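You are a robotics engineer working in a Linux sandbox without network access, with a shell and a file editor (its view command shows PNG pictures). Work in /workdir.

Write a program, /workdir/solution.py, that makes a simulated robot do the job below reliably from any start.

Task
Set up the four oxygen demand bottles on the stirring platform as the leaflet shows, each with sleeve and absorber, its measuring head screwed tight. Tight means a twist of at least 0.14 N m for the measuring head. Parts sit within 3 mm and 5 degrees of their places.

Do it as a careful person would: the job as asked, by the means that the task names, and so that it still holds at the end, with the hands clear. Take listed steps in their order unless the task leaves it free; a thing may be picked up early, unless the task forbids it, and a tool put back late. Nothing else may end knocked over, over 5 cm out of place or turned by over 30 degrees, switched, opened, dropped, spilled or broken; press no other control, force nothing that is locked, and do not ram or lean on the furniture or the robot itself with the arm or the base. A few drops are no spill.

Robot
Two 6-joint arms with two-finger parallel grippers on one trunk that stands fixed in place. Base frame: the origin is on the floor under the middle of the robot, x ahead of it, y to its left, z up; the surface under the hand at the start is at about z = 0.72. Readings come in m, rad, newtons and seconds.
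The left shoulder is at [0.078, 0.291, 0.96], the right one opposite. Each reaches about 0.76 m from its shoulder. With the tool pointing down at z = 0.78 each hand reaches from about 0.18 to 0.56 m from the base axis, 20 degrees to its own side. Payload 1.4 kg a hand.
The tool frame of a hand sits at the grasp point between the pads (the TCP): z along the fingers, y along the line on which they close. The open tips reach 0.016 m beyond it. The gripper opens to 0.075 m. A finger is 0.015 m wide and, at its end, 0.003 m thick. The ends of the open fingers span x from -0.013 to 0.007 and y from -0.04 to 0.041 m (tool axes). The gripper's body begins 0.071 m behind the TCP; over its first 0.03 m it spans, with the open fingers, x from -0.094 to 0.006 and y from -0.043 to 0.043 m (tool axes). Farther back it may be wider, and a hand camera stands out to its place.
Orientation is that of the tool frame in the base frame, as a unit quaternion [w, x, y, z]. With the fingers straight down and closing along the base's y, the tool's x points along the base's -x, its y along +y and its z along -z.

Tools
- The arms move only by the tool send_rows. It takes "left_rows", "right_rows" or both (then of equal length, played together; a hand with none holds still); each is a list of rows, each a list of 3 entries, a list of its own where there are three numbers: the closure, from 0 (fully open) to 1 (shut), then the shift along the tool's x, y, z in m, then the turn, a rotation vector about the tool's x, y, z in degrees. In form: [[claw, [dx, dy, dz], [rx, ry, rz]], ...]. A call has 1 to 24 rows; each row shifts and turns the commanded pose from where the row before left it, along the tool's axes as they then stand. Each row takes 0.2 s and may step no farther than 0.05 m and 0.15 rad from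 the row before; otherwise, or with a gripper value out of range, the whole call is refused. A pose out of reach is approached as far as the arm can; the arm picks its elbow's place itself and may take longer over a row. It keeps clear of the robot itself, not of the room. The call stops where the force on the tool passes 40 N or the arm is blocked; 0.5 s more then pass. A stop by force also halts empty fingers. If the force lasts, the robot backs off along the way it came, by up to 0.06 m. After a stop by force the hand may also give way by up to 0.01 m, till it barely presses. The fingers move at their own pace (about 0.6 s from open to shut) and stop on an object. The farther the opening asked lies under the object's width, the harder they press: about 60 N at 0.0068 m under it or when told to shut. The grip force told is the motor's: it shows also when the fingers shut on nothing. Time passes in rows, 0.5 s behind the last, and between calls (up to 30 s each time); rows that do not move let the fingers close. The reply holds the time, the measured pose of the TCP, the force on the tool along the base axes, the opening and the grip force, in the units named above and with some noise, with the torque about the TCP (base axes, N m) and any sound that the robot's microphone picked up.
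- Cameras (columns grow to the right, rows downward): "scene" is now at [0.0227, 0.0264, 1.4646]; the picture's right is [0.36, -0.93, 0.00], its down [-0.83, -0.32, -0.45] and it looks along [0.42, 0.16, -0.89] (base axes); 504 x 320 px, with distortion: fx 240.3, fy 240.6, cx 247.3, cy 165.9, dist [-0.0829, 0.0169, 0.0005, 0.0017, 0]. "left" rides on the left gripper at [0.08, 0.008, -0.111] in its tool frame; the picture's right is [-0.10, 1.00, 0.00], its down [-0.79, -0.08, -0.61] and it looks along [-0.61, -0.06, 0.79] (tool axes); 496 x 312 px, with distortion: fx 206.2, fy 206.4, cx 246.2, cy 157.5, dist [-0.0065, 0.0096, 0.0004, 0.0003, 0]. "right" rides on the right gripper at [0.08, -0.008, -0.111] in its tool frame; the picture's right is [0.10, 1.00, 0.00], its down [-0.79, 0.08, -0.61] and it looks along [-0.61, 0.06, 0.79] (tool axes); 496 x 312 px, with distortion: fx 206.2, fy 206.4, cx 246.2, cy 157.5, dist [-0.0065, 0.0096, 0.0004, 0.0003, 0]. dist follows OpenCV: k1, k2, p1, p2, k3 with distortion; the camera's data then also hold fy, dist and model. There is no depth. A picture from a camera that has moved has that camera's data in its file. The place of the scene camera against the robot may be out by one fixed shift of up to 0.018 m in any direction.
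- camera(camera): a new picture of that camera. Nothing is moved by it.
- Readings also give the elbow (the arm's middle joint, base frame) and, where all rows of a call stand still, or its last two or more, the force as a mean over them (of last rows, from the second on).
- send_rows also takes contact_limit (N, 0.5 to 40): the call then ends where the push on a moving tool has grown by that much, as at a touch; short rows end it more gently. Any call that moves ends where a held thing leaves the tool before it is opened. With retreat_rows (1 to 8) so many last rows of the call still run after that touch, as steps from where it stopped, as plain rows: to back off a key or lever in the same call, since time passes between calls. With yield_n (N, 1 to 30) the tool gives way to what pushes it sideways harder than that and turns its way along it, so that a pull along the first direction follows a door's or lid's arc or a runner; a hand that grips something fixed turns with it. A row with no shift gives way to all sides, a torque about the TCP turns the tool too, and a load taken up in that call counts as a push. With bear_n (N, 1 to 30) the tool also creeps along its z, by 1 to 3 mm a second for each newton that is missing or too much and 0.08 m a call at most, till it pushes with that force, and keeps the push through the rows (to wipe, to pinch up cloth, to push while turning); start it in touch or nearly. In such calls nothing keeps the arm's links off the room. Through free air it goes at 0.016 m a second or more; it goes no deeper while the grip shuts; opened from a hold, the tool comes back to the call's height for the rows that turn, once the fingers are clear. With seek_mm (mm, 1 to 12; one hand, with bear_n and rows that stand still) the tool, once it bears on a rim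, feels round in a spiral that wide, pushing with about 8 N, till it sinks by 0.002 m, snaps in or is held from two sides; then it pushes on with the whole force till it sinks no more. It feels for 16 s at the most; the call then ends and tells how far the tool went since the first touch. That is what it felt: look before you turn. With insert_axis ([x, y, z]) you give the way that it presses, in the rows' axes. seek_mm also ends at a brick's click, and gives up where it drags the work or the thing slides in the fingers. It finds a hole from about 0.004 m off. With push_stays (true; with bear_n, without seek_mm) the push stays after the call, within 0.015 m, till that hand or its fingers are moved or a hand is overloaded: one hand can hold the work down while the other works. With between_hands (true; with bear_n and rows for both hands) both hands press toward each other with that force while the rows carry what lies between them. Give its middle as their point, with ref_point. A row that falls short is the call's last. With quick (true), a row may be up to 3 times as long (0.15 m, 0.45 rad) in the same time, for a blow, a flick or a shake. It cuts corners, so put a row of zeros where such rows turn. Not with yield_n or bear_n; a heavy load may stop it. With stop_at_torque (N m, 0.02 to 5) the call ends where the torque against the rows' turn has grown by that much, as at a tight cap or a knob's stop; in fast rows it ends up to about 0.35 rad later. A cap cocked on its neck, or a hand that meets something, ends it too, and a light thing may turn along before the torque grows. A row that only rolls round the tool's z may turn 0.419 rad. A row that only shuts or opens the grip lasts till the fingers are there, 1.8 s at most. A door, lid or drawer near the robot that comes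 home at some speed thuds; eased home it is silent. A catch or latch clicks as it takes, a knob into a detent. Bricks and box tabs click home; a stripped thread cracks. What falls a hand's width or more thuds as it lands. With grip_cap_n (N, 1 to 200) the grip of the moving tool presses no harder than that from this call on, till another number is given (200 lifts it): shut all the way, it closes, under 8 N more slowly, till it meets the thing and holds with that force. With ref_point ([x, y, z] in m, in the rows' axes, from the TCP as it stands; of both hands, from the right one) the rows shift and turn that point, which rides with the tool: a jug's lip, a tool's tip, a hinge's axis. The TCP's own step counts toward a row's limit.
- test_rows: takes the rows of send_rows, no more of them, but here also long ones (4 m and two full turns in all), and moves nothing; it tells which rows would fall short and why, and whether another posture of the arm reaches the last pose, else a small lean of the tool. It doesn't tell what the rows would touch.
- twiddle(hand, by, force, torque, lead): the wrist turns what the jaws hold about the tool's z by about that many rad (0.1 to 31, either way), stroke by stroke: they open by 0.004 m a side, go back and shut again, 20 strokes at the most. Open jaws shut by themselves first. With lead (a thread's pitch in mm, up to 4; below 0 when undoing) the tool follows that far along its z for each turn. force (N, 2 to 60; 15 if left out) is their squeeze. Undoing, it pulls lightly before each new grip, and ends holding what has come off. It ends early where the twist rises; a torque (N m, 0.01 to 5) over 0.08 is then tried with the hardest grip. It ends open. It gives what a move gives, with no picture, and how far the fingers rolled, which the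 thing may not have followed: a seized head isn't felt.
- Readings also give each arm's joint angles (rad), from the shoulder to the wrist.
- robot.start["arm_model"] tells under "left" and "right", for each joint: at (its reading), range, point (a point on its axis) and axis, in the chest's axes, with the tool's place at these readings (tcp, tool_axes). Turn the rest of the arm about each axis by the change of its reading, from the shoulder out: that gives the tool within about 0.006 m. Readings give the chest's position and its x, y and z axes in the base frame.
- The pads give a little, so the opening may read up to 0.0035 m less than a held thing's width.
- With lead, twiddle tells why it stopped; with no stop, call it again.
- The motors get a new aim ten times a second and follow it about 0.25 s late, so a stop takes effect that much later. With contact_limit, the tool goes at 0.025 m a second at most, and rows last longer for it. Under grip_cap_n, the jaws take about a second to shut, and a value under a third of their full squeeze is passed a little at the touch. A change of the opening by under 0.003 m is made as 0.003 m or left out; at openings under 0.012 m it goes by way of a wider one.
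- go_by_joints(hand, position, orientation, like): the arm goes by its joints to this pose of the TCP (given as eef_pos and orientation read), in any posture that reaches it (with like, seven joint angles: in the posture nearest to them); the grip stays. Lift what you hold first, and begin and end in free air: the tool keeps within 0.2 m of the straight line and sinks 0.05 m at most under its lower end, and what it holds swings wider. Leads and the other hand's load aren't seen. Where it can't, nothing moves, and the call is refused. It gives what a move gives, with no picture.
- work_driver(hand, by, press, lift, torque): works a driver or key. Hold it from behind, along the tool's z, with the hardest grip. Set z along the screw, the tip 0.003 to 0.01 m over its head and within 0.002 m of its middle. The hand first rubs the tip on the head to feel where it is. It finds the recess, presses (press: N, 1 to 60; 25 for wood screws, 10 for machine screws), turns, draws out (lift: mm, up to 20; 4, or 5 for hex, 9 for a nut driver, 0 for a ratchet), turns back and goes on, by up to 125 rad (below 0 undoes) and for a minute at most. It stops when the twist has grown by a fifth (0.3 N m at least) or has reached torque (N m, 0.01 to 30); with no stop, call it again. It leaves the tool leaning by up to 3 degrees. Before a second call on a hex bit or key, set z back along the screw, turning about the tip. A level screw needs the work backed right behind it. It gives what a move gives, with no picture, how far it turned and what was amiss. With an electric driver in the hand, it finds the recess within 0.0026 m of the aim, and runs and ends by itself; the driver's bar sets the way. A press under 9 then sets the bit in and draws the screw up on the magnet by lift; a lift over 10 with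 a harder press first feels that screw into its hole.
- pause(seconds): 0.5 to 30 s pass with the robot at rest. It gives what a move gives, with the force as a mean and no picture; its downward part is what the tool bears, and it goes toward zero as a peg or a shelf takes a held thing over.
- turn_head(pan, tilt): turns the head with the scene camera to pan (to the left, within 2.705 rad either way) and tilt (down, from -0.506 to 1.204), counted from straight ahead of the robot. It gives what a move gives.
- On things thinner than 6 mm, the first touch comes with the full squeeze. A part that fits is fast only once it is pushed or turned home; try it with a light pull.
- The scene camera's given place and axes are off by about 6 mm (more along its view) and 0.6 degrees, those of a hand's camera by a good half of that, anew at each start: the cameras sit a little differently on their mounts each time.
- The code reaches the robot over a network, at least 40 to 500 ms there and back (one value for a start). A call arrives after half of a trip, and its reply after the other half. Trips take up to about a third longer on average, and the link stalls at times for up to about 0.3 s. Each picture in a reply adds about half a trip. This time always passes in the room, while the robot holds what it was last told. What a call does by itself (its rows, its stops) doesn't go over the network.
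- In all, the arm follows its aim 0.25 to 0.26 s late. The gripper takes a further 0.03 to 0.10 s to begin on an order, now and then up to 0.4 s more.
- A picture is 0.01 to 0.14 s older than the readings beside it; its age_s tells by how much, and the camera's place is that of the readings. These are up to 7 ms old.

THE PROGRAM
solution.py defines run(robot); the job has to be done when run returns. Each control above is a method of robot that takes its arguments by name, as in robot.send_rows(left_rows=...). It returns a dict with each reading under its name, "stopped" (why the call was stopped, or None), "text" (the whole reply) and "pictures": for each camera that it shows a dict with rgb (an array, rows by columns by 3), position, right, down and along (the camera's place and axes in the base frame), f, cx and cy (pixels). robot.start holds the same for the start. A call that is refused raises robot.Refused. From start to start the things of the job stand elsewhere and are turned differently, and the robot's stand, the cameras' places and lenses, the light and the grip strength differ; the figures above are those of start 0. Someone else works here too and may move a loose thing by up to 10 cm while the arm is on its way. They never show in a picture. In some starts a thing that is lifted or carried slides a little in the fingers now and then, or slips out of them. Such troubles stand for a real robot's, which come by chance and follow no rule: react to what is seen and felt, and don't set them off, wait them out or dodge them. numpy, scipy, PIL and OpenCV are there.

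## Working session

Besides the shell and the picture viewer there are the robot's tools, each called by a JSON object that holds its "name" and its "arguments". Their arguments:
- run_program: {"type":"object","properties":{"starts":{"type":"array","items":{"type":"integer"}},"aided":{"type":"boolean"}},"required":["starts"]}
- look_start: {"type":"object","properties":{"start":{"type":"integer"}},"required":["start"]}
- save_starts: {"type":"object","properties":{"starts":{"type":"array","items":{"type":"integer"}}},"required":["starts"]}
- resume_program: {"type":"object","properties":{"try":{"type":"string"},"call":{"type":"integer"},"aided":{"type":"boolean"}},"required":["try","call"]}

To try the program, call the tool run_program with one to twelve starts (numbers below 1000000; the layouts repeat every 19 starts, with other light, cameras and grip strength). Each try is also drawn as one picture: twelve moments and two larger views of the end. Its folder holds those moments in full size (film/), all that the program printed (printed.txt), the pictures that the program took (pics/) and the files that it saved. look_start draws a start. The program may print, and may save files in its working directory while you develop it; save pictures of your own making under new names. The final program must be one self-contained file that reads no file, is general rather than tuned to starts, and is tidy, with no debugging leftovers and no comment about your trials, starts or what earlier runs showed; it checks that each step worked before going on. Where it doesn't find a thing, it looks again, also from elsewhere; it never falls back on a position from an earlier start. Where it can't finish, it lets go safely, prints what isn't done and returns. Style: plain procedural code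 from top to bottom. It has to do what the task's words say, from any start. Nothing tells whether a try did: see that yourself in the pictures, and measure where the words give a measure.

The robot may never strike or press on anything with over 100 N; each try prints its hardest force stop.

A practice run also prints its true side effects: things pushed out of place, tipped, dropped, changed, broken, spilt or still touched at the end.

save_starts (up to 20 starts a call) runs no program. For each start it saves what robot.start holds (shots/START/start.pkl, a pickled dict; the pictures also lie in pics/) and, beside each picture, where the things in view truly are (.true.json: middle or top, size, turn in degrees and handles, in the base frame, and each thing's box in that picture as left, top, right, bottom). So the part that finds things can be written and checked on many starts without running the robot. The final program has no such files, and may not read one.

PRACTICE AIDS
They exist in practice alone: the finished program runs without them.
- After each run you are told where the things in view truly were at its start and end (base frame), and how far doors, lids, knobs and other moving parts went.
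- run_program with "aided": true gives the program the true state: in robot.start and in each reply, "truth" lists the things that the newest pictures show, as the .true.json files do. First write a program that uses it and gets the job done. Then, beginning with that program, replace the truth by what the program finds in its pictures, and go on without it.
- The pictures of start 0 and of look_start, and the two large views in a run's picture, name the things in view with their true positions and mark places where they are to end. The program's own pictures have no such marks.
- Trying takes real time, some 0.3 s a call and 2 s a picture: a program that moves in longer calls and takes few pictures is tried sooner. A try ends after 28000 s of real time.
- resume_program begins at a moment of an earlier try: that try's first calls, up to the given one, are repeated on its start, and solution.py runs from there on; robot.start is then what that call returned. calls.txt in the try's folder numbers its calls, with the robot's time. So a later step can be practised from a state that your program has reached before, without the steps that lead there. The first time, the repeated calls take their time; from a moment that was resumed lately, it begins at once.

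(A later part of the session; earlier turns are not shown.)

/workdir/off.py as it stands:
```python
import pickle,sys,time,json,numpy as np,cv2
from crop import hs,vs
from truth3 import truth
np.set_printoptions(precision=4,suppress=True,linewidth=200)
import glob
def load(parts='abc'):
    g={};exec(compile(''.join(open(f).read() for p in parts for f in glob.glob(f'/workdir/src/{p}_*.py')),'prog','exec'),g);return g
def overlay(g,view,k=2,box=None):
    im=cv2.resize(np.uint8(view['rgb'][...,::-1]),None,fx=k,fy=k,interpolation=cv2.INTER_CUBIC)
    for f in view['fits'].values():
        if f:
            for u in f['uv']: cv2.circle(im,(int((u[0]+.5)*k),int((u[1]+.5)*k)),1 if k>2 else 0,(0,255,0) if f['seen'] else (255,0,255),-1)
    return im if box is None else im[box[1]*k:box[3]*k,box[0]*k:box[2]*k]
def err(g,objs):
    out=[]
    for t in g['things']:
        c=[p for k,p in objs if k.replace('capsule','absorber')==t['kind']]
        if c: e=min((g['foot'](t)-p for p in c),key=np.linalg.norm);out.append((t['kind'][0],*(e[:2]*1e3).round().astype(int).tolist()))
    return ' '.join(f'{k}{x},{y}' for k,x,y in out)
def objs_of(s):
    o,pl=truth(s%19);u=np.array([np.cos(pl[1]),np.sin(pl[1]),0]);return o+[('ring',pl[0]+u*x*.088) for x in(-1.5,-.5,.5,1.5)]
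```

```bash
cd /workdir; cat src/d_motion.py src/f_survey.py
```

```text
# ---------------------------------------------------------------- moving

def play(hand, aims, **options):
    """Send the hand through these aims for its joints; False if it didn't get through."""
    arm = arms[hand]
    path, rows = [arm['aim']], []
    for aim in aims:
        move = forward(hand, aim)[2] @ (aim - path[-1])
        count = max(np.linalg.norm(move[:3]) / 0.04, np.linalg.norm(move[3:]) / 0.13,
                    np.abs(aim - path[-1]).max() / 0.12)
        path += list(np.linspace(path[-1], aim, int(count) + 2)[1:])
    poses = [forward(hand, aim)[:2] for aim in path]
    for (start, axes), (end, end_axes) in zip(poses, poses[1:]):
        turn = Rotation.from_matrix(axes.T @ end_axes).as_rotvec(degrees=True)
        rows.append([float(arm['claw']), ((end - start) @ axes).tolist(), turn.tolist()])
    for first in range(0, len(rows), 24):
        reply = job['robot'].send_rows(**{hand + '_rows': rows[first:first + 24]}, **options)
        take_readings(reply)
        arm.update(aim=path[:first + 25][-1], parked=False)
        if reply['stopped'] or 'short by' in reply['text']:
            arm['aim'] = arm['q']
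            return False
    return True


def spare_lead(hand):
    """By how much the aim leads the joints, beyond what the sag takes."""
    arm = arms[hand]
    return arm['aim'] - arm['q'] - sag(hand, arm['q'], arm['borne'])


def follow(hand, goals, press=0.0):
    """Lead the joints through these angles: each aim runs ahead by the friction and by the sag."""
    arm = arms[hand]
    last, aims = arm['q'], []
    lead = np.clip(spare_lead(hand) - arm['bias'], -FRICTION, FRICTION)
    weights = np.linspace(arm['borne'], arm['load'] - press, min(len(goals), 3) + 1)
    for i, goal in enumerate(goals):
        lead = np.clip(lead + (goal - last) * FRICTION / 0.002, -FRICTION, FRICTION)
        aims.append(goal + lead + arm['bias'] + sag(hand, goal, weights[:i + 2][-1]))
        last = goal
    arm['borne'] = weights[-1]
    return play(hand, aims)


def line(hand, point, axes, step=0.012, press=0.0):
    start, start_axes, _ = hand_frame(hand)
    turn = Rotation.from_matrix(start_axes.T @ axes).as_rotvec()
    count = max(np.linalg.norm(point - start) / step, np.linalg.norm(turn) / 0.08)
    shares = np.linspace(0, 1, int(count) + 3)[1:, None]
    turned = start_axes @ Rotation.from_rotvec(shares * turn).as_matrix()
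    return follow(hand, joints_for(hand, start + shares * (point - start), turned), press)


def lift(hand, rise, step=0.012, press=0.0):
    point, axes, _ = hand_frame(hand)
    return line(hand, point + UP * rise, axes, step, press)


def settle(hand, point, axes, lever=(0, 0, 0), aside=0.0007, above=0.002):
    """Trim the hand, by the wrist where that will do, till the lever's end is where it belongs."""
    arm = arms[hand]
    for _ in range(10):
        now, now_axes, _ = hand_frame(hand)
        error = point + axes @ lever - now - now_axes @ lever
        if np.hypot(*error[:2]) < aside and abs(error[2]) < above or np.abs(error).max() > 0.025:
            break
        whole = joints_for(hand, point, axes) - arm['q']
        slopes = carried(forward(hand, arm['q'])[2], now_axes @ lever)
        step = np.r_[0, 0, 0, np.linalg.solve(slopes[:2, 3:5], error[:2]), 0]
        if abs(error[2] - slopes[2] @ step) > above or np.abs(step - whole)[3:].max() > 0.02:
            step = whole * (np.abs(whole) > [0.002, 0.002, 0.002, 0, 0, 0])
        lead = np.clip(spare_lead(hand) - arm['bias'], -FRICTION, FRICTION)
        change = 0.8 * (step + FRICTION * np.sign(step) - lead) * (np.abs(step) > 0.0012)
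        if not change.any():
            break
        play(hand, [arm['aim'] + change / 2, arm['aim'] + change])
    lead = spare_lead(hand)
    arm['bias'] = np.clip(lead - np.clip(lead, -FRICTION, FRICTION), -0.02, 0.02)
    return np.linalg.norm(error) < 0.004 + above


def set_claw(hand, closure, **options):
    arms[hand]['claw'] = closure
    play(hand, [arms[hand]['aim']], **options)


def gap_of(closure):
    return FULL_OPENING * (1 - closure)


def cargo_balls(hand):
    """Balls that cover what the hand holds, in the tool frame."""
    thing = held(hand)
    if not thing:
        return np.zeros((0, 3)), np.zeros(0)
    (point, axes, _), (place, frame, _) = hand_frame(hand), thing_frame(thing)
    radius, height = RADIUS[thing['kind']], HEIGHT[thing['kind']]
    centres = place + np.outer(np.linspace(0.5 * radius, height - 0.5 * radius, 5), frame[:, 2])
    return (centres - point) @ axes, np.full(5, 1.12 * radius)


def swept_balls(hand, points, axes):
    centres, radii = arm_balls(hand, points, axes, arms[hand]['opening'])
    cargo, sizes = cargo_balls(hand)
    cargo = points[..., None, :] + cargo @ np.swapaxes(axes, -1, -2)
    return np.concatenate([centres, cargo], -2), np.r_[radii, sizes]


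def balls_now(hand):
    return swept_balls(hand, *hand_frame(hand)[:2])


def to_polar(hand, point, axes):
    """Reach, swing and height about the shoulder, the tool's turn from the swing, and its tilt."""
    azimuth, tilt = azimuth_and_tilt(axes)
    swing = bearing(shoulder(hand), point)
    return np.array([distance(shoulder(hand), point), swing, point[2],
                     (azimuth - swing + np.pi) % (2 * np.pi) - np.pi, tilt])


def from_polar(hand, polar):
    reach, swing, height, turn, tilt = np.moveaxis(np.asarray(polar, float), -1, 0)
    points = shoulder(hand) * [1, 1, 0] + heading(swing) * reach[..., None] + UP * height[..., None]
    return points, tool(swing + turn, tilt)


def route(hand, corners):
    """Joint angles along these polar corners, and by how much they miss the clearance wanted."""
    path = [corners[0]]
    for corner in corners[1:]:
        count = np.abs((corner - path[-1]) / [0.03, 0.075, 0.025, 0.1, 0.07]).max()
        path += list(np.linspace(path[-1], corner, int(np.ceil(count)) + 1)[1:])
    joints = np.clip(joints_for(hand, *from_polar(hand, path + path[-1:])), LOWEST, HIGHEST)
    poses = [true_pose(hand, q)[:2] for q in joints]
    centres, radii = swept_balls(hand, *[np.array(part) for part in zip(*poses)])
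    clutter = TABLE + (0.115 if len(loose('bottle')) else 0.05)
    gaps = np.stack([box_gap(centres, radii, obstacles()),
                     ball_gap(centres, radii, *balls_now(OTHER[hand])) - 0.015,
                     (centres[..., 2] - radii).min(-1) - clutter], 1)
    wanted = 0.025
    for end in (0, -1):
        away = distance(centres[:, 0], centres[end, 0])[:, None]
        wanted = np.minimum(wanted, gaps[end] - 0.002 + np.maximum(away - 0.01, 0) * [0.3, 0.3, 1.5])
    return joints[1:], np.maximum(wanted - gaps, 0).max(0) @ [1, 1, 0.2]


def travel(hand, point, axes):
    """Rise, cross over and come down to a pose, along the lowest way that is clear."""
    start, end = to_polar(hand, *hand_frame(hand)[:2]), to_polar(hand, point, axes)
    lowest, best = min(start[2], end[2]), (None, np.inf)
    for extra, inner in itertools.product(np.arange(0, 1.12 - lowest, 0.025), (1.0, 0.3)):
        up, down = start.copy(), end.copy()
        up[2], down[2] = max(start[2], lowest + extra), max(end[2], lowest + extra)
        drawn_in = [np.r_[min(inner, up[0], down[0]), corner[1], max(up[2], down[2]), corner[3:]]
                    for corner in (up, down) if inner < 1]
        joints, lack = route(hand, [start, up, *drawn_in, down, end])
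        if lack < best[1] - 0.001:
            best = joints, lack
        if best[1] <= 0.001:
            break
    arms[hand]['bias'] = arms[hand]['bias'] * 0.5
    return follow(hand, best[0]) and np.linalg.norm(hand_frame(hand)[0] - point) < 0.03


def park(hand):
    """Bring a hand beside the robot, out of the other hand's way and out of the scene picture."""
    if not arms[hand]['parked']:
        travel(hand, *from_polar(hand, [0.24, 1.4 * SIDE[hand], 1.03, 0, 0.15]))
        arms[hand]['parked'] = True


# ---------------------------------------------------------------- looking around

# Reach, swing, height, turn and tilt, as for the left hand.
SEARCH_POSES = [
    ('left', [(0.26, 0.6, 1.02, 0, 0.25), (0.26, -0.3, 1.0, 0, 0.25), (0.4, -0.7, 0.97, 0.7, 0.3),
              (0.36, 0.1, 0.97, -0.6, 0.6)]),
    ('right', [(0.26, 0, 1.02, 0, 0.25), (0.3, -0.7, 1.0, 0, 0.25), (0.42, -0.9, 0.97, 0.7, 0.3),
               (0.36, -0.2, 0.97, -0.6, 0.6)]),
    ('left', [(0.22, 1.1, 0.98, 0, 0.0), (0.34, 0.6, 0.98, 0.3, 0.2), (0.22, 0.2, 0.98, 0, 0.0),
              (0.22, -0.5, 0.98, -0.5, 0.0)]),
    ('right', [(0.22, 0.3, 0.98, 0, 0.0), (0.34, -0.3, 0.98, 0.5, 0.2), (0.24, -0.7, 0.98, -0.3, 0.0)])]


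def wake_up(robot):
    """Clear the scene camera's view and find where the hands' cameras sit."""
    job.update(robot=robot, random=np.random.default_rng(0), leaflet=[])
    things.clear()
    begin_belief()
    take_readings(robot.start)
    first = {}
    for hand, arm in arms.items():
        picture = robot.start['pictures'][hand]
        point, axes, _ = forward(hand, arm['q'])
        arm['mount'] = (picture['position'] - point) @ axes, axes.T @ picture_axes(picture)
        first[hand] = new_view(hand, picture)
    for hand, arm in arms.items():
        point, axes = from_polar(hand, [0.24, 1.4 * SIDE[hand], 1.03, 0, 0.15])
        orientation = np.roll(Rotation.from_matrix(axes).as_quat(), 1)
        take_readings(robot.go_by_joints(hand=hand, position=point.tolist(),
                                         orientation=orientation.tolist()))
        arm.update(aim=inverse(hand, point, axes), parked=True)
        locate_mount(hand, [first[hand], photograph(hand)])
    take_readings(robot.turn_head(pan=0.2, tilt=1.03))


def sweep_bench(hand, poses):
    """Take pictures with a hand's camera from these polar poses, given as for the left hand."""
    park(OTHER[hand])
    views = []
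    for pose in poses:
        travel(hand, *from_polar(hand, np.multiply(pose, [1, SIDE[hand], 1, SIDE[hand], 1])))
        views.append(look(hand))
    park(hand)
    return [view for view in views if view['trusted']]


def missing():
    return [kind for kind in PROFILE if len(every(kind)) < 4]


def forget(thing):
    things[:] = [other for other in things if other is not thing]


def overview():
    """A scene picture with both hands out of it."""
    for hand in SIDE:
        park(hand)
    job['overview'] = look('scene')
    return job['overview']


def search(views):
    """Find what is missing from the map, from more and more sides; False if something stays so."""
    for hand, poses in [(None, None)] + SEARCH_POSES:
        if hand:
            views += sweep_bench(hand, poses)
        for thing in [thing for thing in things if thing['missed'] >= 3 and not thing['on']]:
            forget(thing)
        for kind in missing():
            detect(views, kind, 0.25)
        if not missing():
            return True
    return False


def survey():
    """Map the bench: first from the head, then with each hand, which also gauges the arms."""
    view = overview()
    detect([view], 'ring', 0.3)
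    if len(every('ring')) == 4:
        job['leaflet'] = find_leaflet(view)
    for kind in ('head', 'sleeve', 'bottle'):
        detect([view], kind, 0.35)
    views = [digest(view)]
    for hand, poses in SEARCH_POSES[:2]:
        views += sweep_bench(hand, poses)
    found = search(views)
    if found:
        job['leaflet'] = job['leaflet'] or find_leaflet(view)
        job['bench'] = cv2.convexHull(np.float32([foot(thing)[:2] for thing in things]))
    return found
```

```bash
cd /workdir; cat src/g_handle.py src/h_run.py
```

```text
# ---------------------------------------------------------------- taking and placing

def attach(thing, hand):
    """From now on count a gripped thing from the hand; the pads have centred it between them."""
    (point, axes, hand_slopes), (place, _, slopes) = hand_frame(hand), thing_frame(thing)
    out = unit(np.cross(axes[:, 1], UP))
    frame = np.column_stack([out, axes[:, 1], np.cross(out, axes[:, 1])])
    slopes = frame.T @ (slopes - carried(hand_slopes, place - point))[:3] * [[1], [0], [1]]
    restate(thing['at'], np.r_[(place - point) @ frame * [1, 0, 1], 0, 0],
            [0.0007, 0.0003, 0.0005, 0.008, 0.015], np.eye(5, 3) @ slopes)
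    arms[hand].update(grip=axes.T @ frame, load=GRIP[thing['kind']]['weight'])
    thing.update(hand=hand, on=None)


def detach(thing, level):
    """A thing that is let go stands upright at this level, about where it was held."""
    place, _, slopes = thing_frame(thing)
    restate(thing['at'], [place[0], place[1], level, 0, 0], [0.001, 0.001, 0.0015, 0.02, 0.02],
            np.eye(5, 2) @ slopes[:2])
    thing['hand'] = None


def stand(thing, support):
    """Note that a thing is known to rest upright on this support, or else on the bench."""
    place, _, slopes = thing_frame(support or thing)
    level = place[2] + FIT[thing['kind']]['rest'] if support else TABLE
    restate(thing['at'][2:], [level, 0, 0], [0.0004, 0.006, 0.006],
            slopes[2:5] * [[bool(support)], [0], [0]])
    thing['on'] = support


def holding(hand, kind):
    return abs(arms[hand]['opening'] - GRIP[kind]['width']) < 0.25 * GRIP[kind]['width']


def close_in(hand, marks, pose, hover):
    """Bring the open fingers down to a pose, looking as they go; False if none of the marks shows."""
    if not travel(hand, pose()[0] + UP * hover, pose()[1]):
        return False
    if not shown(marks, [hand]) and not shown(marks, [hand]):
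        marks[0]['missed'] += 3
        return False
    settle(hand, pose()[0] + UP * hover, pose()[1], aside=0.002, above=0.004)
    line(hand, *pose())
    if settle(hand, *pose(), aside=0.0012) and shown(marks, [hand]):
        if settle(hand, *pose(), (0, 0, 0.008), 0.0008, 0.0012):
            return True
    lift(hand, hover)
    return False


def take(part, hand, azimuth, tilt):
    """Grip a part and lift it clear; False, with the hand open and clear, if that didn't work."""
    kind, grip = part['kind'], GRIP[part['kind']]
    park(OTHER[hand])
    set_claw(hand, grip['claw'], grip_cap_n=grip['squeeze'])
    if not close_in(hand, [part], lambda: grip_pose(kind, foot(part), azimuth, tilt), grip['hover']):
        return False
    set_claw(hand, 1.0)
    if not holding(hand, kind):
        set_claw(hand, grip['claw'])
        lift(hand, grip['hover'])
        return False
    attach(part, hand)
    lift(hand, 0.045, 0.008)
    return True


def upright_over(hand, place, azimuth):
    """The hand's pose that stands the held part at this place, and the lever to the part's foot."""
    (point, axes, _), (spot, frame, _) = hand_frame(hand), thing_frame(held(hand))
    lever, up = (spot - point) @ axes, frame[:, 2] @ axes
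    axes = tool(azimuth, np.arctan2(-up[0], -up[2]))
    return place - axes @ lever, axes, lever


def watch(hand, spot):
    """Bring the other hand's camera to see a spot from the side; return the cameras that see it."""
    other = OTHER[hand]
    pose = viewpoint(other, spot, camera_frame({'camera': hand})[0])
    if not pose:
        return [hand, 'scene']
    set_claw(other, 0.0)
    travel(other, *pose)
    return [hand, other]


def line_up(hand, place, azimuth, cameras, support, aside):
    """Trim till the cameras show the held part at its place; False if they don't show the two."""
    part = held(hand)
    for _ in range(5):
        settle(hand, *upright_over(hand, place(), azimuth), aside=0.7 * aside, above=0.0015)
        views = [look(camera) for camera in cameras]
        if not all(any(shows(view, thing) for view in views) for thing in (part, support) if thing):
            return False
        error = place() - foot(part)
        if np.hypot(*error[:2]) < aside and abs(error[2]) < 0.0025:
            break
    return np.hypot(*error[:2]) < 2.5 * aside


def lower(hand, level, slack):
    """Lower the held part's foot straight to a level; False if it is held up by over the slack."""
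    part = held(hand)
    for _ in range(2):
        lift(hand, level - foot(part)[2], 0.004)
        if foot(part)[2] - level < slack:
            return True
    return False


def insert(hand, support, azimuth, cameras):
    """Lower the held part into or onto its support, trying again where it lands on the rim."""
    part = held(hand)
    fit = FIT[part['kind']]
    for _ in range(4):
        if not holding(hand, part['kind']):
            return False
        loosen(part['at'], [0.001, 0.0001, 0.001, 0.002, 0.025])
        if all(line_up(hand, lambda: foot(support) + UP * height, azimuth, cameras, support, aside)
               for height, aside in ((fit['clear'] + 0.012, 0.002), (fit['rim'] + 0.004, fit['aside']))):
            level = foot(support)[2]
            if lower(hand, level + fit['rim'] - 0.009, 0.005) and lower(hand, level + fit['let go'], 0.005):
                return True
        lift(hand, foot(support)[2] + fit['clear'] + 0.012 - foot(part)[2], 0.006)
        loosen(part['at'], [0.003, 0.0003, 0.003, 0.01, 0.06])
        loosen(support['at'], [0.002, 0.002, 0, 0, 0])
    return False


def let_go(hand, level):
    """Take the weight off the hand, open it and lift it clear of the part."""
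    part = held(hand)
    arms[hand]['load'] = 0.0
    lift(hand, 0.0)
    detach(part, level)
    set_claw(hand, GRIP[part['kind']]['claw'])
    lift(hand, GRIP[part['kind']]['hover'], 0.008)


def seated(part, support, cameras, height):
    """Whether the cameras show a part upright in the middle of its support, at this height."""
    if not shown([part], cameras):
        return False
    place, axes, _ = thing_frame(part)
    return (distance(place, foot(support)) < 0.0045 and axes[2, 2] > np.cos(0.08)
            and abs(place[2] - foot(support)[2] - height) < 0.003)


def put_on(hand, support, azimuth):
    part = held(hand)
    fit = FIT[part['kind']]
    travel(hand, *upright_over(hand, foot(support) + UP * (fit['clear'] + 0.02), azimuth)[:2])
    cameras = watch(hand, foot(support) + UP * (fit['rim'] + 0.005))
    if not insert(hand, support, azimuth, cameras):
        return False
    let_go(hand, foot(support)[2] + fit['rest'])
    if seated(part, support, cameras, fit['rest']):
        stand(part, support)
    return bool(part['on'])


def put_down(hand, spot, azimuth):
    part = held(hand)
    travel(hand, *upright_over(hand, spot + UP * 0.04, azimuth)[:2])
    if not holding(hand, part['kind']):
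        return False
    cameras = watch(hand, spot + UP * 0.03)
    loosen(part['at'], [0.001, 0.0001, 0.001, 0.002, 0.025])
    line_up(hand, lambda: spot + UP * 0.012, azimuth, cameras, None, 0.004)
    lower(hand, TABLE - 0.002, 0.003)
    let_go(hand, TABLE)
    stand(part, None)
    return shown([part], cameras)


def carry_out(part, support, carry):
    """Take a part and put it on a support or, without one, on the bench."""
    hand = carry['hand']
    done = take(part, hand, carry['take'], carry['tilt']) and (
        put_on(hand, support, carry['give']) if support else put_down(hand, carry['end'], carry['give']))
    if not done:
        part['failures'] += 1
        recover(part, hand)
    return done


def recover(part, hand):
    """After a failed step, get the hands empty and the map right again."""
    if part['hand'] and holding(hand, part['kind']):
        raise RuntimeError('held')
    if part['hand']:
        arms[hand]['load'] = 0.0
        part.update(hand=None, missed=3)
    set_claw(hand, 0.0)
    if part['missed']:
        forget(part)
    search([overview()])


def fill(kind):
    """Bring a part of this kind to the next support that waits for one."""
    part, support, carry = next_carry(kind)
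    if not carry['direct']:
        carry = plan_detour(part, overview(), carry['end'], obstacles)
    return np.isfinite(carry['cost']) and carry_out(part, support if carry.get('direct') else None, carry)


# ---------------------------------------------------------------- screwing

def turn(hand, head, tilt, height, start, end, press=0.0, lead=0.0):
    """Swing the hand about the head's axis from one azimuth to another."""
    azimuths = np.linspace(start, end, int(abs(end - start) / 0.07) + 3)[1:]
    points, axes = turning_pose(head, azimuths, tilt, height)
    return follow(hand, joints_for(hand, points + np.outer(azimuths - start, UP * lead), axes), press)


def shaken(head):
    """Note that a head and its bottle may have shifted together, and that the head may have sunk."""
    bottle = head['on']
    loosen(bottle['at'], [0.001, 0.001, 0, 0.005, 0.005])
    place, axes, slopes = thing_frame(bottle)
    lever = axes[:, 2] * (foot(head)[2] - place[2])
    restate(head['at'], np.r_[place + lever, belief['mean'][bottle['at'][3:]]],
            [0.0004, 0.0004, 0.0008, 0.005, 0.005], carried(slopes, lever)[:5])


def regrip(hand, head, tilt, height, start, end):
    """Open, swing back, look at the head and grip it anew."""
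    set_claw(hand, 0.15)
    turn(hand, head, tilt, height, end, start)
    settle(hand, *turning_pose(head, start, tilt, height), aside=0.0012)
    shaken(head)
    seen = shown([head], [hand])
    settle(hand, *turning_pose(head, start, tilt, height), aside=0.001)
    return seen


def slack_of(head):
    """How far a head stands above the end of its thread."""
    return foot(head)[2] - foot(head['on'])[2] - SCREWED_HEIGHT


def run_down(head, total, press):
    """Turn a head with one hand, pressing on it so that its bottle stands fast in the ring."""
    plan = plan_strokes(head)
    if not plan:
        return False
    hand, tilt, start, end = plan
    park(OTHER[hand])
    set_claw(hand, 0.1, grip_cap_n=60)
    if not close_in(hand, [head], lambda: turning_pose(head, start, tilt, 0.038), 0.05):
        return False
    for strokes_left in reversed(range(int(np.ceil(total / (start - end))))):
        set_claw(hand, 1.0)
        give = forward(hand, arms[hand]['q'])[2][2] ** 2 @ (1 / STIFFNESS)
        force = min(press, 0.075 / give)
        lift(hand, 0.0, press=force)
        lead = THREAD_LEAD * (slack_of(head) > 0)
        turn(hand, head, tilt, 0.038, start, end, force, lead)
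        belief['mean'][head['at'][2]] -= lead * (start - end)
        line(hand, *turning_pose(head, end, tilt, 0.038))
        if strokes_left:
            regrip(hand, head, tilt, 0.038, start, end)
    set_claw(hand, 0.1)
    lift(hand, 0.05, 0.008)
    shaken(head)
    look(hand)
    return force


def tighten(head, plan):
    """Hold the bottle with one hand and turn the head with the other till both feel it stop."""
    hand, tilt, start, end, hold_azimuth, hold_tilt = plan
    holder, bottle, tight = OTHER[hand], head['on'], False
    park(hand)
    set_claw(holder, 0.08, grip_cap_n=60)
    if not close_in(holder, [bottle, head], lambda: holding_pose(bottle, hold_azimuth, hold_tilt), 0.11):
        return False
    set_claw(holder, 1.0)
    set_claw(hand, 0.15, grip_cap_n=60)
    if holding(holder, 'bottle') and close_in(hand, [head], lambda: turning_pose(head, start, tilt, 0.048), 0.035):
        for _ in range(36):
            set_claw(hand, 1.0)
            azimuth = start
            while azimuth > end + 0.01 and not tight and holding(hand, 'head'):
                turn(hand, head, tilt, 0.048, azimuth, azimuth - 0.06)
                azimuth -= 0.06
                tight = arms[hand]['twist'] - arms[holder]['twist'] > 1.3
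            turn(hand, head, tilt, 0.048, azimuth, azimuth + 0.05)
            if tight or not regrip(hand, head, tilt, 0.048, start, azimuth + 0.05):
                break
        set_claw(hand, 0.15)
        lift(hand, 0.035, 0.008)
    park(hand)
    set_claw(holder, 0.08)
    lift(holder, 0.11, 0.01)
    return tight


def screw_on(head):
    """Run a head down its thread and make it tight; True once that has been felt and seen."""
    total = THREAD_TURN + 0.8
    for _ in range(3):
        if run_down(head, total, 7.0):
            plan = plan_tightening(head)
            tight = tighten(head, plan) if plan else run_down(head, 2.5, 26.0) > 18
            if tight and slack_of(head) < 0.0015:
                return True
        total = max(slack_of(head), 0) / THREAD_LEAD + 0.8
    return False


# ---------------------------------------------------------------- the job

def run(robot):
    wake_up(robot)
    if not survey():
        print('Nothing done; not found:', ', '.join(missing()))
        return
    for part in [thing for thing in things if thing['kind'] in ('sleeve', 'head') and shut_in(thing)]:
        end = platform()[0] + UP * (0.09 if part['kind'] == 'sleeve' else 0.119)
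        carry = plan_detour(part, overview(), end, with_bottles_in)
        if np.isfinite(carry['cost']):
            carry_out(part, None, carry)
    for kind in FIT:
        for _ in range(12):
            if not vacant(kind) or not loose(kind):
                break
            fill(kind)
            for head in every('head'):
                if head['on'] and 'tight' not in head:
                    head['tight'] = screw_on(head)
        if vacant(kind):
            print('Not done:', kind)
            break
    overview()
    print([head.get('tight') for head in every('head')])
```

```bash
cd /workdir; cat src/e_plan.py; cat dev.py; cat e18.py; cat mk.sh
```

```text
# ---------------------------------------------------------------- planning

TILTS = np.radians(np.arange(-25, 91, 5))
TURNS = np.radians(np.arange(-104, 105, 8))
DETOUR = 4.0


def grip_pose(kind, place, azimuth, tilt):
    """The hand's pose for gripping a part that stands here; small parts go between the tips."""
    azimuth, tilt = np.broadcast_arrays(azimuth, tilt)
    axes, cos, sin = tool(azimuth, tilt), np.cos(tilt)[..., None], np.sin(tilt)[..., None]
    if kind in ('bottle', 'head'):
        return place + UP * np.full_like(cos, 0.077 if kind == 'bottle' else 0.038), axes
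    touch = axes[..., 0] * (0.0067 * sin - 0.002 * cos) + axes[..., 2] * 0.012
    tips = np.maximum(0.016 * cos + 0.0067 * sin, 0.016 * cos - 0.004 * sin)
    return place - touch * [1, 1, 0] + UP * (tips + (0.039 if kind == 'sleeve' else 0.038)), axes


def strain(hand, points, axes, opening, boxes, rise):
    """A cost for working at each pose; infinite where the hand doesn't fit in or doesn't reach."""
    margin = np.minimum(*[joint_margin(joints_for(hand, points + UP * z, axes)) for z in (0, rise)])
    cost, within = np.full(margin.shape, np.inf), margin > 0.005
    centres, radii = arm_balls(hand, points[within], axes[within], opening)
    above = centres[..., 2] - radii - TABLE
    gap = np.minimum(box_gap(centres, radii, boxes), above.min(-1))
    over_racks = above[:, 2 * len(FINGER_BALLS):].min(-1)
    cost[within] = np.where(gap > 0.003, 4 * np.exp(-gap / 0.008) + ramp(over_racks, 0.035, 0.01)
                            + np.exp(-margin[within] / 0.1), np.inf)
    return cost


def grip_costs(kind, place, boxes):
    """The cost of gripping a part at this place, by hand, tilt and turn."""
    costs = []
    for hand in SIDE:
        points, axes = grip_pose(kind, place, bearing(shoulder(hand), place) + TURNS, TILTS[:, None])
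        costs.append(strain(hand, points, axes, gap_of(GRIP[kind]['claw']), boxes,
                            max(GRIP[kind]['hover'], 0.05)))
    return np.array(costs) + 0.4 * TURNS ** 2 + 0.4 * (TILTS[:, None] - 0.45) ** 2


def best_carry(start, start_costs, end, end_costs):
    """The cheapest hand, tilt and azimuths for carrying a part upright between two places."""
    total = start_costs.min(-1) + end_costs.min(-1)
    best = np.unravel_index(total.argmin(), total.shape)
    hand = list(SIDE)[best[0]]
    return {'cost': total.min(), 'hand': hand, 'tilt': TILTS[best[1]], 'end': end,
            'take': bearing(shoulder(hand), start) + TURNS[start_costs[best].argmin()],
            'give': bearing(shoulder(hand), end) + TURNS[end_costs[best].argmin()]}


def part_on(support, kind):
    return next((thing for thing in every(kind) if thing['on'] is support), None)


def vacant(kind):
    """What still waits for a part of this kind, from the side farthest from where those stand."""
    supports = [thing for thing in every(FIT[kind]['on'])
                if (thing['on'] or kind == 'bottle') and not part_on(thing, kind)]
    return sorted(supports, key=lambda thing: foot(thing)[1], reverse=kind in ('absorber', 'head'))


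def next_carry(kind):
    """The part to take next, so that the others can follow, its support and how to carry it."""
    parts, supports, filled, carries = loose(kind), vacant(kind), [], []
    for support in supports[:len(parts)]:
        end = foot(support) + UP * FIT[kind]['let go']
        gone = [foot(part) for part in parts if filled]
        there = grip_costs(kind, end, obstacles(gone + [end]) + filled)
        carries.append([])
        for part in parts:
            here = grip_costs(kind, foot(part), obstacles(gone + [foot(part)]) + filled)
            carry = best_carry(foot(part), here, end, there)
            carry['least'] = min(carry['cost'], here.min() + there.min() + DETOUR,
                                 100 if filled else 1000) + 3 * part['failures'] * (not filled)
            carry['direct'] = carry['cost'] < here.min() + there.min() + DETOUR
            carries[-1].append(carry)
        filled = filled + posts(kind, end)
    order = min(itertools.permutations(range(len(parts)), len(carries)),
                key=lambda order: sum(row[i]['least'] for row, i in zip(carries, order)))
    return parts[order[0]], supports[0], carries[0][order[0]]


def bare_spots(view):
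    """Places among the parts at which the scene picture shows nothing but the bench."""
    x, y = np.meshgrid(np.arange(0.22, 0.75, 0.035), np.arange(-0.3, 0.6, 0.035))
    spots = np.stack([x.ravel(), y.ravel(), np.full(x.size, TABLE)], 1)
    spots = spots[[cv2.pointPolygonTest(job['bench'], tuple(spot[:2]), True) > -0.03 for spot in spots]]
    spots = spots[box_gap(spots[:, None], 0.05, obstacles()) > 0]
    disc = np.vstack([heading(np.arange(16) * np.pi / 8) * r for r in (0.01, 0.02, 0.03, 0.04)])
    light = np.log(cv2.GaussianBlur(view['rgb'].mean(2), (0, 0), 1) + 4)
    rough = np.abs(light - cv2.GaussianBlur(light, (0, 0), 2.5))
    roughness = sample(rough, pixels(view, spots[:, None] + disc)).max(1)
    plain = roughness < max(np.percentile(roughness, 25) * 1.5, 0.02)
    return spots[plain & ~hidden_by_robot(view, spots[:, None] + disc).any(1)]


def plan_detour(part, view, end, later):
    """How to carry a part to a bare spot, from which it can go on to its end among later boxes."""
    kind, start = part['kind'], foot(part)
    here = grip_costs(kind, start, obstacles([start]))
    there = grip_costs(kind, end, later([start, end]))
    best = {'cost': np.inf}
    spots = bare_spots(view)
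    for spot in spots[np.argsort(distance(spots, start) + 1.5 * distance(spots, end))[:70]]:
        carry = best_carry(start, here, spot, grip_costs(kind, spot, obstacles([start])))
        if carry['cost'] < best['cost'] and distance(spot, start) > 0.03:
            carry['cost'] += best_carry(spot, grip_costs(kind, spot, later([start])), end, there)['cost']
            best = min(best, carry, key=lambda option: option['cost'])
    return best


def with_bottles_in(clear_at):
    """The obstacles as they will be once the bottles stand in the rings."""
    boxes = obstacles(list(clear_at) + [foot(bottle) for bottle in loose('bottle')])
    for ring in every('ring'):
        if all(distance(foot(ring), place) > 0.02 for place in clear_at):
            boxes = boxes + posts('bottle', foot(ring))
    return boxes


def shut_in(part):
    """Whether the bottles, once in the rings, will be badly in the way of taking this part."""
    now, later = [grip_costs(part['kind'], foot(part), boxes([foot(part)])).min()
                  for boxes in (obstacles, with_bottles_in)]
    return later > now + 2.5


def viewpoint(hand, spot, beside=None):
    """A free pose from which the hand's camera sees a spot, well aside of another eye if given."""
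    grid = np.meshgrid(np.arange(0.2, 0.62, 0.04), bearing(shoulder(hand), spot) + TURNS * 0.7,
                       np.arange(0.88, 1.05, 0.04), 0, np.arange(0.0, 1.1, 0.2))
    polar = np.stack([values.ravel() for values in grid], 1)
    polar[:, 3] = (bearing(from_polar(hand, polar)[0], spot) - polar[:, 1] + np.pi) % (2 * np.pi) - np.pi
    points, axes = from_polar(hand, polar)
    place, turn = arms[hand]['mount']
    rays = points + axes @ place - spot
    right, down, along = -np.einsum('ni,nij->jn', rays, axes @ turn)
    merit = 1 / (np.linalg.norm(rays, axis=1) + 0.1) * (1 - 0.1 * polar[:, 3] ** 2)
    if beside is not None:
        merit *= np.linalg.norm(np.cross(unit(rays), unit(beside - spot)), axis=1) ** 2
    merit *= ((np.abs(right) < 0.2 * along) & (np.abs(down) < 0.45 * along) & (along > 0.19)
              & (unit(rays)[:, 2] > 0.15) & (joint_margin(joints_for(hand, points, axes)) > 0.05))
    best = np.argsort(-merit)[:min(np.count_nonzero(merit), 600)]
    centres, radii = arm_balls(hand, points[best], axes[best], FULL_OPENING)
    other = arm_balls(OTHER[hand], *hand_frame(OTHER[hand])[:2], arms[OTHER[hand]]['opening'])
    free = ((box_gap(centres, radii, obstacles()) > 0.035) & (ball_gap(centres, radii, *other) > 0.05)
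            & ((centres[..., 2] - radii).min(-1) > TABLE + 0.13))
    sight = spot + unit(rays[best])[:, None] * np.arange(0.035, 0.3, 0.015)[:, None]
    width = np.zeros(sight.shape[1])
    room = np.minimum(box_gap(sight, width, obstacles([spot])), ball_gap(sight, width, *other))
    merit = merit[best] * free * (0.1 + ramp(room, -0.005, 0.015))
    return (points[best[merit.argmax()]], axes[best[merit.argmax()]]) if merit.any() else None


def turning_pose(head, azimuth, tilt, height):
    """The hand's pose for gripping a head on its bottle; the higher the grip, the shorter it is."""
    axes = tool(azimuth, tilt)
    return foot(head) + UP * height - axes[..., 2] * (height - 0.038) / 2, axes


def turning_costs(hand, head, height):
    """The cost of gripping a head on its bottle, by tilt and turn."""
    points, axes = turning_pose(head, bearing(shoulder(hand), foot(head)) + TURNS, TILTS[:, None], height)
    return strain(hand, points, axes, gap_of(0.15), obstacles([foot(head)]), 0.035)


def plan_strokes(head):
    """The hand, tilt and azimuths that give the longest easy stroke for running a head down."""
    best = (-np.inf, None)
    for hand in SIDE:
        costs = turning_costs(hand, head, 0.038) + 0.2 * TURNS ** 2 + 0.3 * np.abs(TILTS[:, None])
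        for steps in range(2, 16):
            worst = np.lib.stride_tricks.sliding_window_view(costs, steps + 1, 1).max(-1)
            tilt, last = np.unravel_index(worst.argmin(), worst.shape)
            azimuths = bearing(shoulder(hand), foot(head)) + TURNS[[last + steps, last]]
            option = (1.2 * np.log(steps) - worst.min(), (hand, TILTS[tilt], *azimuths))
            best = max(best, option, key=lambda option: option[0])
    return best[1]


def holding_pose(bottle, azimuth, tilt):
    axes = tool(azimuth, tilt)
    return foot(bottle) + UP * 0.077 - axes[..., 2] * 0.008, axes


def plan_tightening(head):
    """Poses for one hand to hold the bottle while the other turns the head by 24 degrees."""
    best = (np.inf, None)
    for hand in SIDE:
        holder, place = OTHER[hand], foot(head)
        grid = np.meshgrid(bearing(shoulder(holder), place) + TURNS, np.radians([66, 70, 74, 78, 82]))
        azimuths, tilts = [values.ravel() for values in grid]
        points, axes = holding_pose(head['on'], azimuths, tilts)
        holds = strain(holder, points, axes, gap_of(0.1), obstacles([place]), 0.1)
        costs = turning_costs(hand, head, 0.048)
        within = np.isfinite(costs)
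        turns = bearing(shoulder(hand), place) + TURNS
        poses = [part[within] for part in turning_pose(head, turns, TILTS[:, None], 0.048)]
        balls = arm_balls(hand, *poses, gap_of(0.2))
        for i in np.argsort(holds):
            if holds[i] >= best[0]:
                break
            gap = ball_gap(*balls, *arm_balls(holder, points[i], axes[i], GRIP['bottle']['width']))
            total = costs + holds[i]
            total[within] += np.where(gap > 0.004, 4 * np.exp(-gap / 0.012), np.inf)
            worst = np.lib.stride_tricks.sliding_window_view(total, 4, 1).max(-1)
            tilt, last = np.unravel_index(worst.argmin(), worst.shape)
            option = (worst.min(), (hand, TILTS[tilt], *turns[[last + 3, last]], azimuths[i], tilts[i]))
            best = min(best, option, key=lambda option: option[0])
    return best[1]




# ================================================================ practice wrapper
import pickle, time, traceback, os
np.set_printoptions(precision=4, suppress=True, linewidth=200)
DEV = {'log': [], 'truth': None}


class Tap:
    def __init__(self, robot):
        self.robot, self.start, self.Refused = robot, robot.start, robot.Refused

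    def __getattr__(self, name):
        def call(**kw):
            r = getattr(self.robot, name)(**kw)
            if r.get('truth') is not None:
                DEV['truth'] = r['truth']
            slim = dict(r, pictures={c: {k: v for k, v in p.items() if k != 'rgb'} for c, p in (r.get('pictures') or {}).items()})
            DEV['log'].append((name, {k: v for k, v in kw.items() if 'rows' not in k}, slim))
            if r.get('stopped') or 'short by' in r['text'] or 'sound' in r['text'] or 'heard' in r['text']:
                say('>>', [l[:200] for l in r['text'].split('\n') if not any(l.startswith(k) for k in ['time_s', 'left_', 'right_', 'chest', 'head pan', 'taken', 'stops so']) and 'allow a turn' not in l])
            return r
        return call


def say(*a):
    if 'out' not in DEV:
        DEV['out'] = open('dev.txt', 'w')
    print('#%d' % len(DEV['log']), *a, file=DEV['out'], flush=True)


def state():
    return {'belief': belief, 'arms': arms, 'things': things, 'job': {k: v for k, v in job.items() if k not in ('robot', 'overview')},
            'overview': {k: v for k, v in job.get('overview', {}).items() if k not in ('maps', 'rgb', 'free', 'fits', 'bodies')}}


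def spy(name, after):
    inner = globals()[name]

    def outer(*a, **k):
        r = inner(*a, **k)
        after(r, *a, **k)
        return r
    globals()[name] = outer


def tag(t):
    return t['kind'][0] + str(int(t['at'][0] - 42) // 5)


def told(v, _):
    say('look', v['camera'], 'ok' if v['trusted'] else 'UNTRUSTED', ' '.join((tag(t) if f['seen'] else tag(t).upper()) + '!' * int(f['surprise'] > 16) + '*' * bool(t['hand']) for t in things if (f := v['fits'].get(id(t)))))
    DEV.setdefault('fits', {})[len(DEV['log'])] = {tag(t): {k: (np.float32(x) if k == 'uv' else x) for k, x in f.items()} for t in things if (f := v['fits'].get(id(t)))}


spy('digest', told)
spy('add_thing', lambda r, kind, place: say('new', tag(things[-1]), place))
real_run = globals().get('run')


def run(robot):
    t0 = time.process_time()
    try:
        dev_main(Tap(robot))
    except Exception:
        print(traceback.format_exc()[-700:])
    finally:
        pickle.dump({'log': DEV['log'], 'fits': DEV.get('fits'), 'marks': DEV.get('marks'), 'start': robot.start, 'state': state()}, open('data.pkl', 'wb'))
        print('calls', len(DEV['log']), 'cpu', round(time.process_time() - t0))


def dev_main(robot):
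    real_run(robot)


def true_of(t):
    c = [x for x in DEV['truth'] or [] if t['kind'] in x['name'].replace('oxygen demand ', '')]
    if not c:
        return None
    p = foot(t) + UP * HEIGHT[t['kind']] / 2
    x = min(c, key=lambda x: np.linalg.norm(x['centre'] - p))
    return x if np.linalg.norm(x['centre'] - p) < 0.05 else None


def mm(v):
    return (np.array(v) * 1e3).round(1).tolist()


def lined(r, hand, place, azimuth, cameras, support, aside):
    t = held(hand)
    a, b = true_of(t), support and (true_of(support) if support['kind'] != 'ring' else None)
    x = belief['mean'][t['at']]
    say('line_up', r, tag(t), 'err', mm(foot(t) - place()), 'in hand', mm(x[:3]), np.degrees(x[3:]).round(1), 'open', arms[hand]['opening'],
        *(['TRUE', mm(np.array(a['centre'][:2]) - b['centre'][:2]) if b else '', 'dz', mm(a['foot_top_z'][0] - foot(t)[2]), 'tilt', a['tilt']] if a else []))


def sat(r, t, s, cameras, height):
    a = true_of(t)
    say('seated', r, tag(t), mm(foot(t) - foot(s) - UP * height), np.degrees(belief['mean'][t['at'][3:]]).round(1), *(['TRUE', a['foot_top_z'][0], a['tilt']] if a else []))


def swung(r, hand, head, *a):
    h, b = true_of(head), true_of(head['on'])
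    say('regrip', r, 'slack', mm(slack_of(head)), *(['TRUE', h['foot_top_z'][0], 'yaw', (h['yaw'] - b['yaw']) % 360, b['yaw'], 'tilt', h['tilt'], b['tilt']] if h and b else []))


def before(name, note):
    inner = globals()[name]

    def outer(*a, **k):
        note(*a, **k)
        return inner(*a, **k)
    globals()[name] = outer


def mark():
    DEV.setdefault('marks', {})[len(DEV['log'])] = pickle.dumps(state())


spy('line_up', lined)
spy('seated', sat)
spy('regrip', swung)
spy('lower', lambda r, hand, level, slack: say('lower', r, mm(foot(held(hand))[2] - level)))
spy('take', lambda r, part, hand, *a: say('take', r, tag(part), 'open', arms[hand]['opening'], arms[hand]['squeeze']))
spy('close_in', lambda r, hand, t, pose, hover: say('close_in', r, hand, tag(t[0]), mm(hand_frame(hand)[0] - pose()[0])))
spy('travel', lambda r, hand, p, a: r or say('TRAVEL FAILED', hand, p, hand_frame(hand)[0]))
spy('plan_strokes', lambda r, head: say('strokes', r and (r[0], np.degrees(r[1:]).round())))
spy('plan_tightening', lambda r, head: say('tightening', r and (r[0], np.degrees(r[1:]).round())))
spy('turn', lambda r, hand, head, tilt, height, start, end, *a: end < start and say('turn', hand[0], round(np.degrees(end)), round(np.degrees(azimuth_and_tilt(hand_frame(hand)[1])[0]), 1), 'T', arms[hand]['twist'], arms[OTHER[hand]]['twist'], 'Fz', DEV['log'][-1][2][hand + '_ft_force'][2]))
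spy('screw_on', lambda r, head: say('SCREWED', r, tag(head), mm(slack_of(head))))
before('carry_out', lambda part, support, c: say('CARRY', tag(part), foot(part), support and tag(support), c['hand'], np.degrees([c['tilt'], c['take'], c['give']]).round(), round(c['cost'], 1)))
before('recover', lambda part, hand: (say('RECOVER', tag(part)), print('recover', tag(part), len(DEV['log']), end='; ')))
before('fill', lambda kind: mark())
before('screw_on', lambda head: mark())
cd /workdir; cat src/*.py dev.py e18.py $1 > solution.py
```

```bash
cd /workdir; cat replay.py t26.py show.py; ls runs/022_start3; wc runs/022_start3/dev.txt; grep -n "^#3[0-9][0-9]" runs/022_start3/dev.txt | head -3
```

```text
import os;os.environ['OMP_NUM_THREADS']=os.environ['OPENBLAS_NUM_THREADS']='1'
from show import *
class Done(BaseException): pass
class Replay:
    class Refused(Exception): pass
    def __init__(s,r,until=10**9,hook=None): s.D=data(r);s.start=s.D['start'];s.n=0;s.until=min(until,len(s.D['log']));s.hook=hook
    def __getattr__(s,name):
        def call(**kw):
            if s.n>=s.until: raise Done()
            n,k,r=s.D['log'][s.n];s.n+=1
            if n!=name: print('diverged',s.n,n,name);raise Done()
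            if n=='camera': r=dict(r,pictures={c:dict(p,rgb=cv2.imread(s.D['file'][s.n])[...,::-1].copy()) for c,p in r['pictures'].items()})
            return r
        return call
def program(r=None):
    g={};f=run_dir(r)+'/solution.py' if r else '/workdir/solution.py';os.makedirs('/tmp/rp',exist_ok=True);os.chdir('/tmp/rp');exec(compile(open(f).read(),f,'exec'),g);return g
def replay(g,rob):
    try: g['dev_main'](g['Tap'](rob))
    except Done: pass
    os.chdir('/workdir')
from replay import *
r=sys.argv[1];lo,hi=int(sys.argv[2]),int(sys.argv[3]);g=program(r);rob=Replay(r,hi);D=np.degrees
inner=g['play']
def play(hand,aims,**k):
    a=g['arms'][hand];q0,a0,p0=a['q'].copy(),a['aim'].copy(),g['hand_frame'](hand)[0];res=inner(hand,aims,**k)
    if rob.n>=lo: print(rob.n,hand[0],sys._getframe(1).f_code.co_name[:3],'daim',D(a['aim']-a0).round(2),'dq',D(a['q']-q0).round(2),'lead',D(g['spare_lead'](hand)).round(2),'dP',((g['hand_frame'](hand)[0]-p0)*1e3).round(1))
    return res
g['play']=play;replay(g,rob)
from off import *
import os
def run_dir(r): return sorted(glob.glob(f'/workdir/runs/{r}*'))[0]
def data(r):
    d=run_dir(r);D=pickle.load(open(d+'/data.pkl','rb'));files=sorted(glob.glob(d+'/pics/*.png'),key=lambda f:int(os.path.basename(f).split('_')[0]));files=[f for f in files if not os.path.basename(f).startswith('000_')]
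    calls=[i+1 for i,(n,k,r) in enumerate(D['log']) if n=='camera'];D['file']=dict(zip(calls,files));assert len(calls)==len(files),(len(calls),len(files));return D
def pic(D,n,k=2,box=None,dots=True):
    im=cv2.imread(D['file'][n]);im=(255*(im/255.)**.75).astype(np.uint8);im=cv2.resize(im,None,fx=k,fy=k,interpolation=cv2.INTER_CUBIC)
    for name,f in D['fits'].get(n,{}).items() if dots else []:
        c=(0,255,0) if f['seen'] else (255,0,255)
        for u in f['uv']: cv2.circle(im,(int((u[0]+.5)*k),int((u[1]+.5)*k)),1 if k>2 else 0,c,-1)
        u=f['uv'][f['uv'][:,1].argmin()]*k;cv2.putText(im,f"{name} {f['support']*100:.0f} {f['contrast']*100:.0f}",(int(u[0])-25,int(u[1])-4),0,.38,(0,255,255),1)
    if box: im=im[int(box[1]*k):int(box[3]*k),int(box[0]*k):int(box[2]*k)].copy()
    cv2.putText(im,str(n),(3,14),0,.5,(0,0,255),2);return im
if __name__=='__main__':
    a=sys.argv[1:];D=data(a[0]);k=float(os.environ.get('K',1.5));box=eval(os.environ.get('B','None'));c=int(os.environ.get('C',2));ims=[pic(D,int(n),k,box,not os.environ.get('N')) for n in a[1:]]
    cv2.imwrite('/workdir/v/x.png',vs([hs(ims[i:i+c]) for i in range(0,len(ims),c)]))
calls.txt
data.pkl
dev.txt
film
film.png
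pics
printed.txt
solution.py
  258  3150 13757 runs/022_start3/dev.txt
149:#303 look right ok r0 r1 r2 r3 h5 S10* b12 b13 b14 b15
150:#304 look left ok r2 h4 h5 s10* b14 b15 a16 a17 a19
151:#304 line_up True s10 err [0.2, 0.6, -1.4] in hand [2.3, 0.5, -57.8] [0.  0.4] open 0.0125 TRUE [-1.0, 0.0] dz 0.6 tilt 2
```

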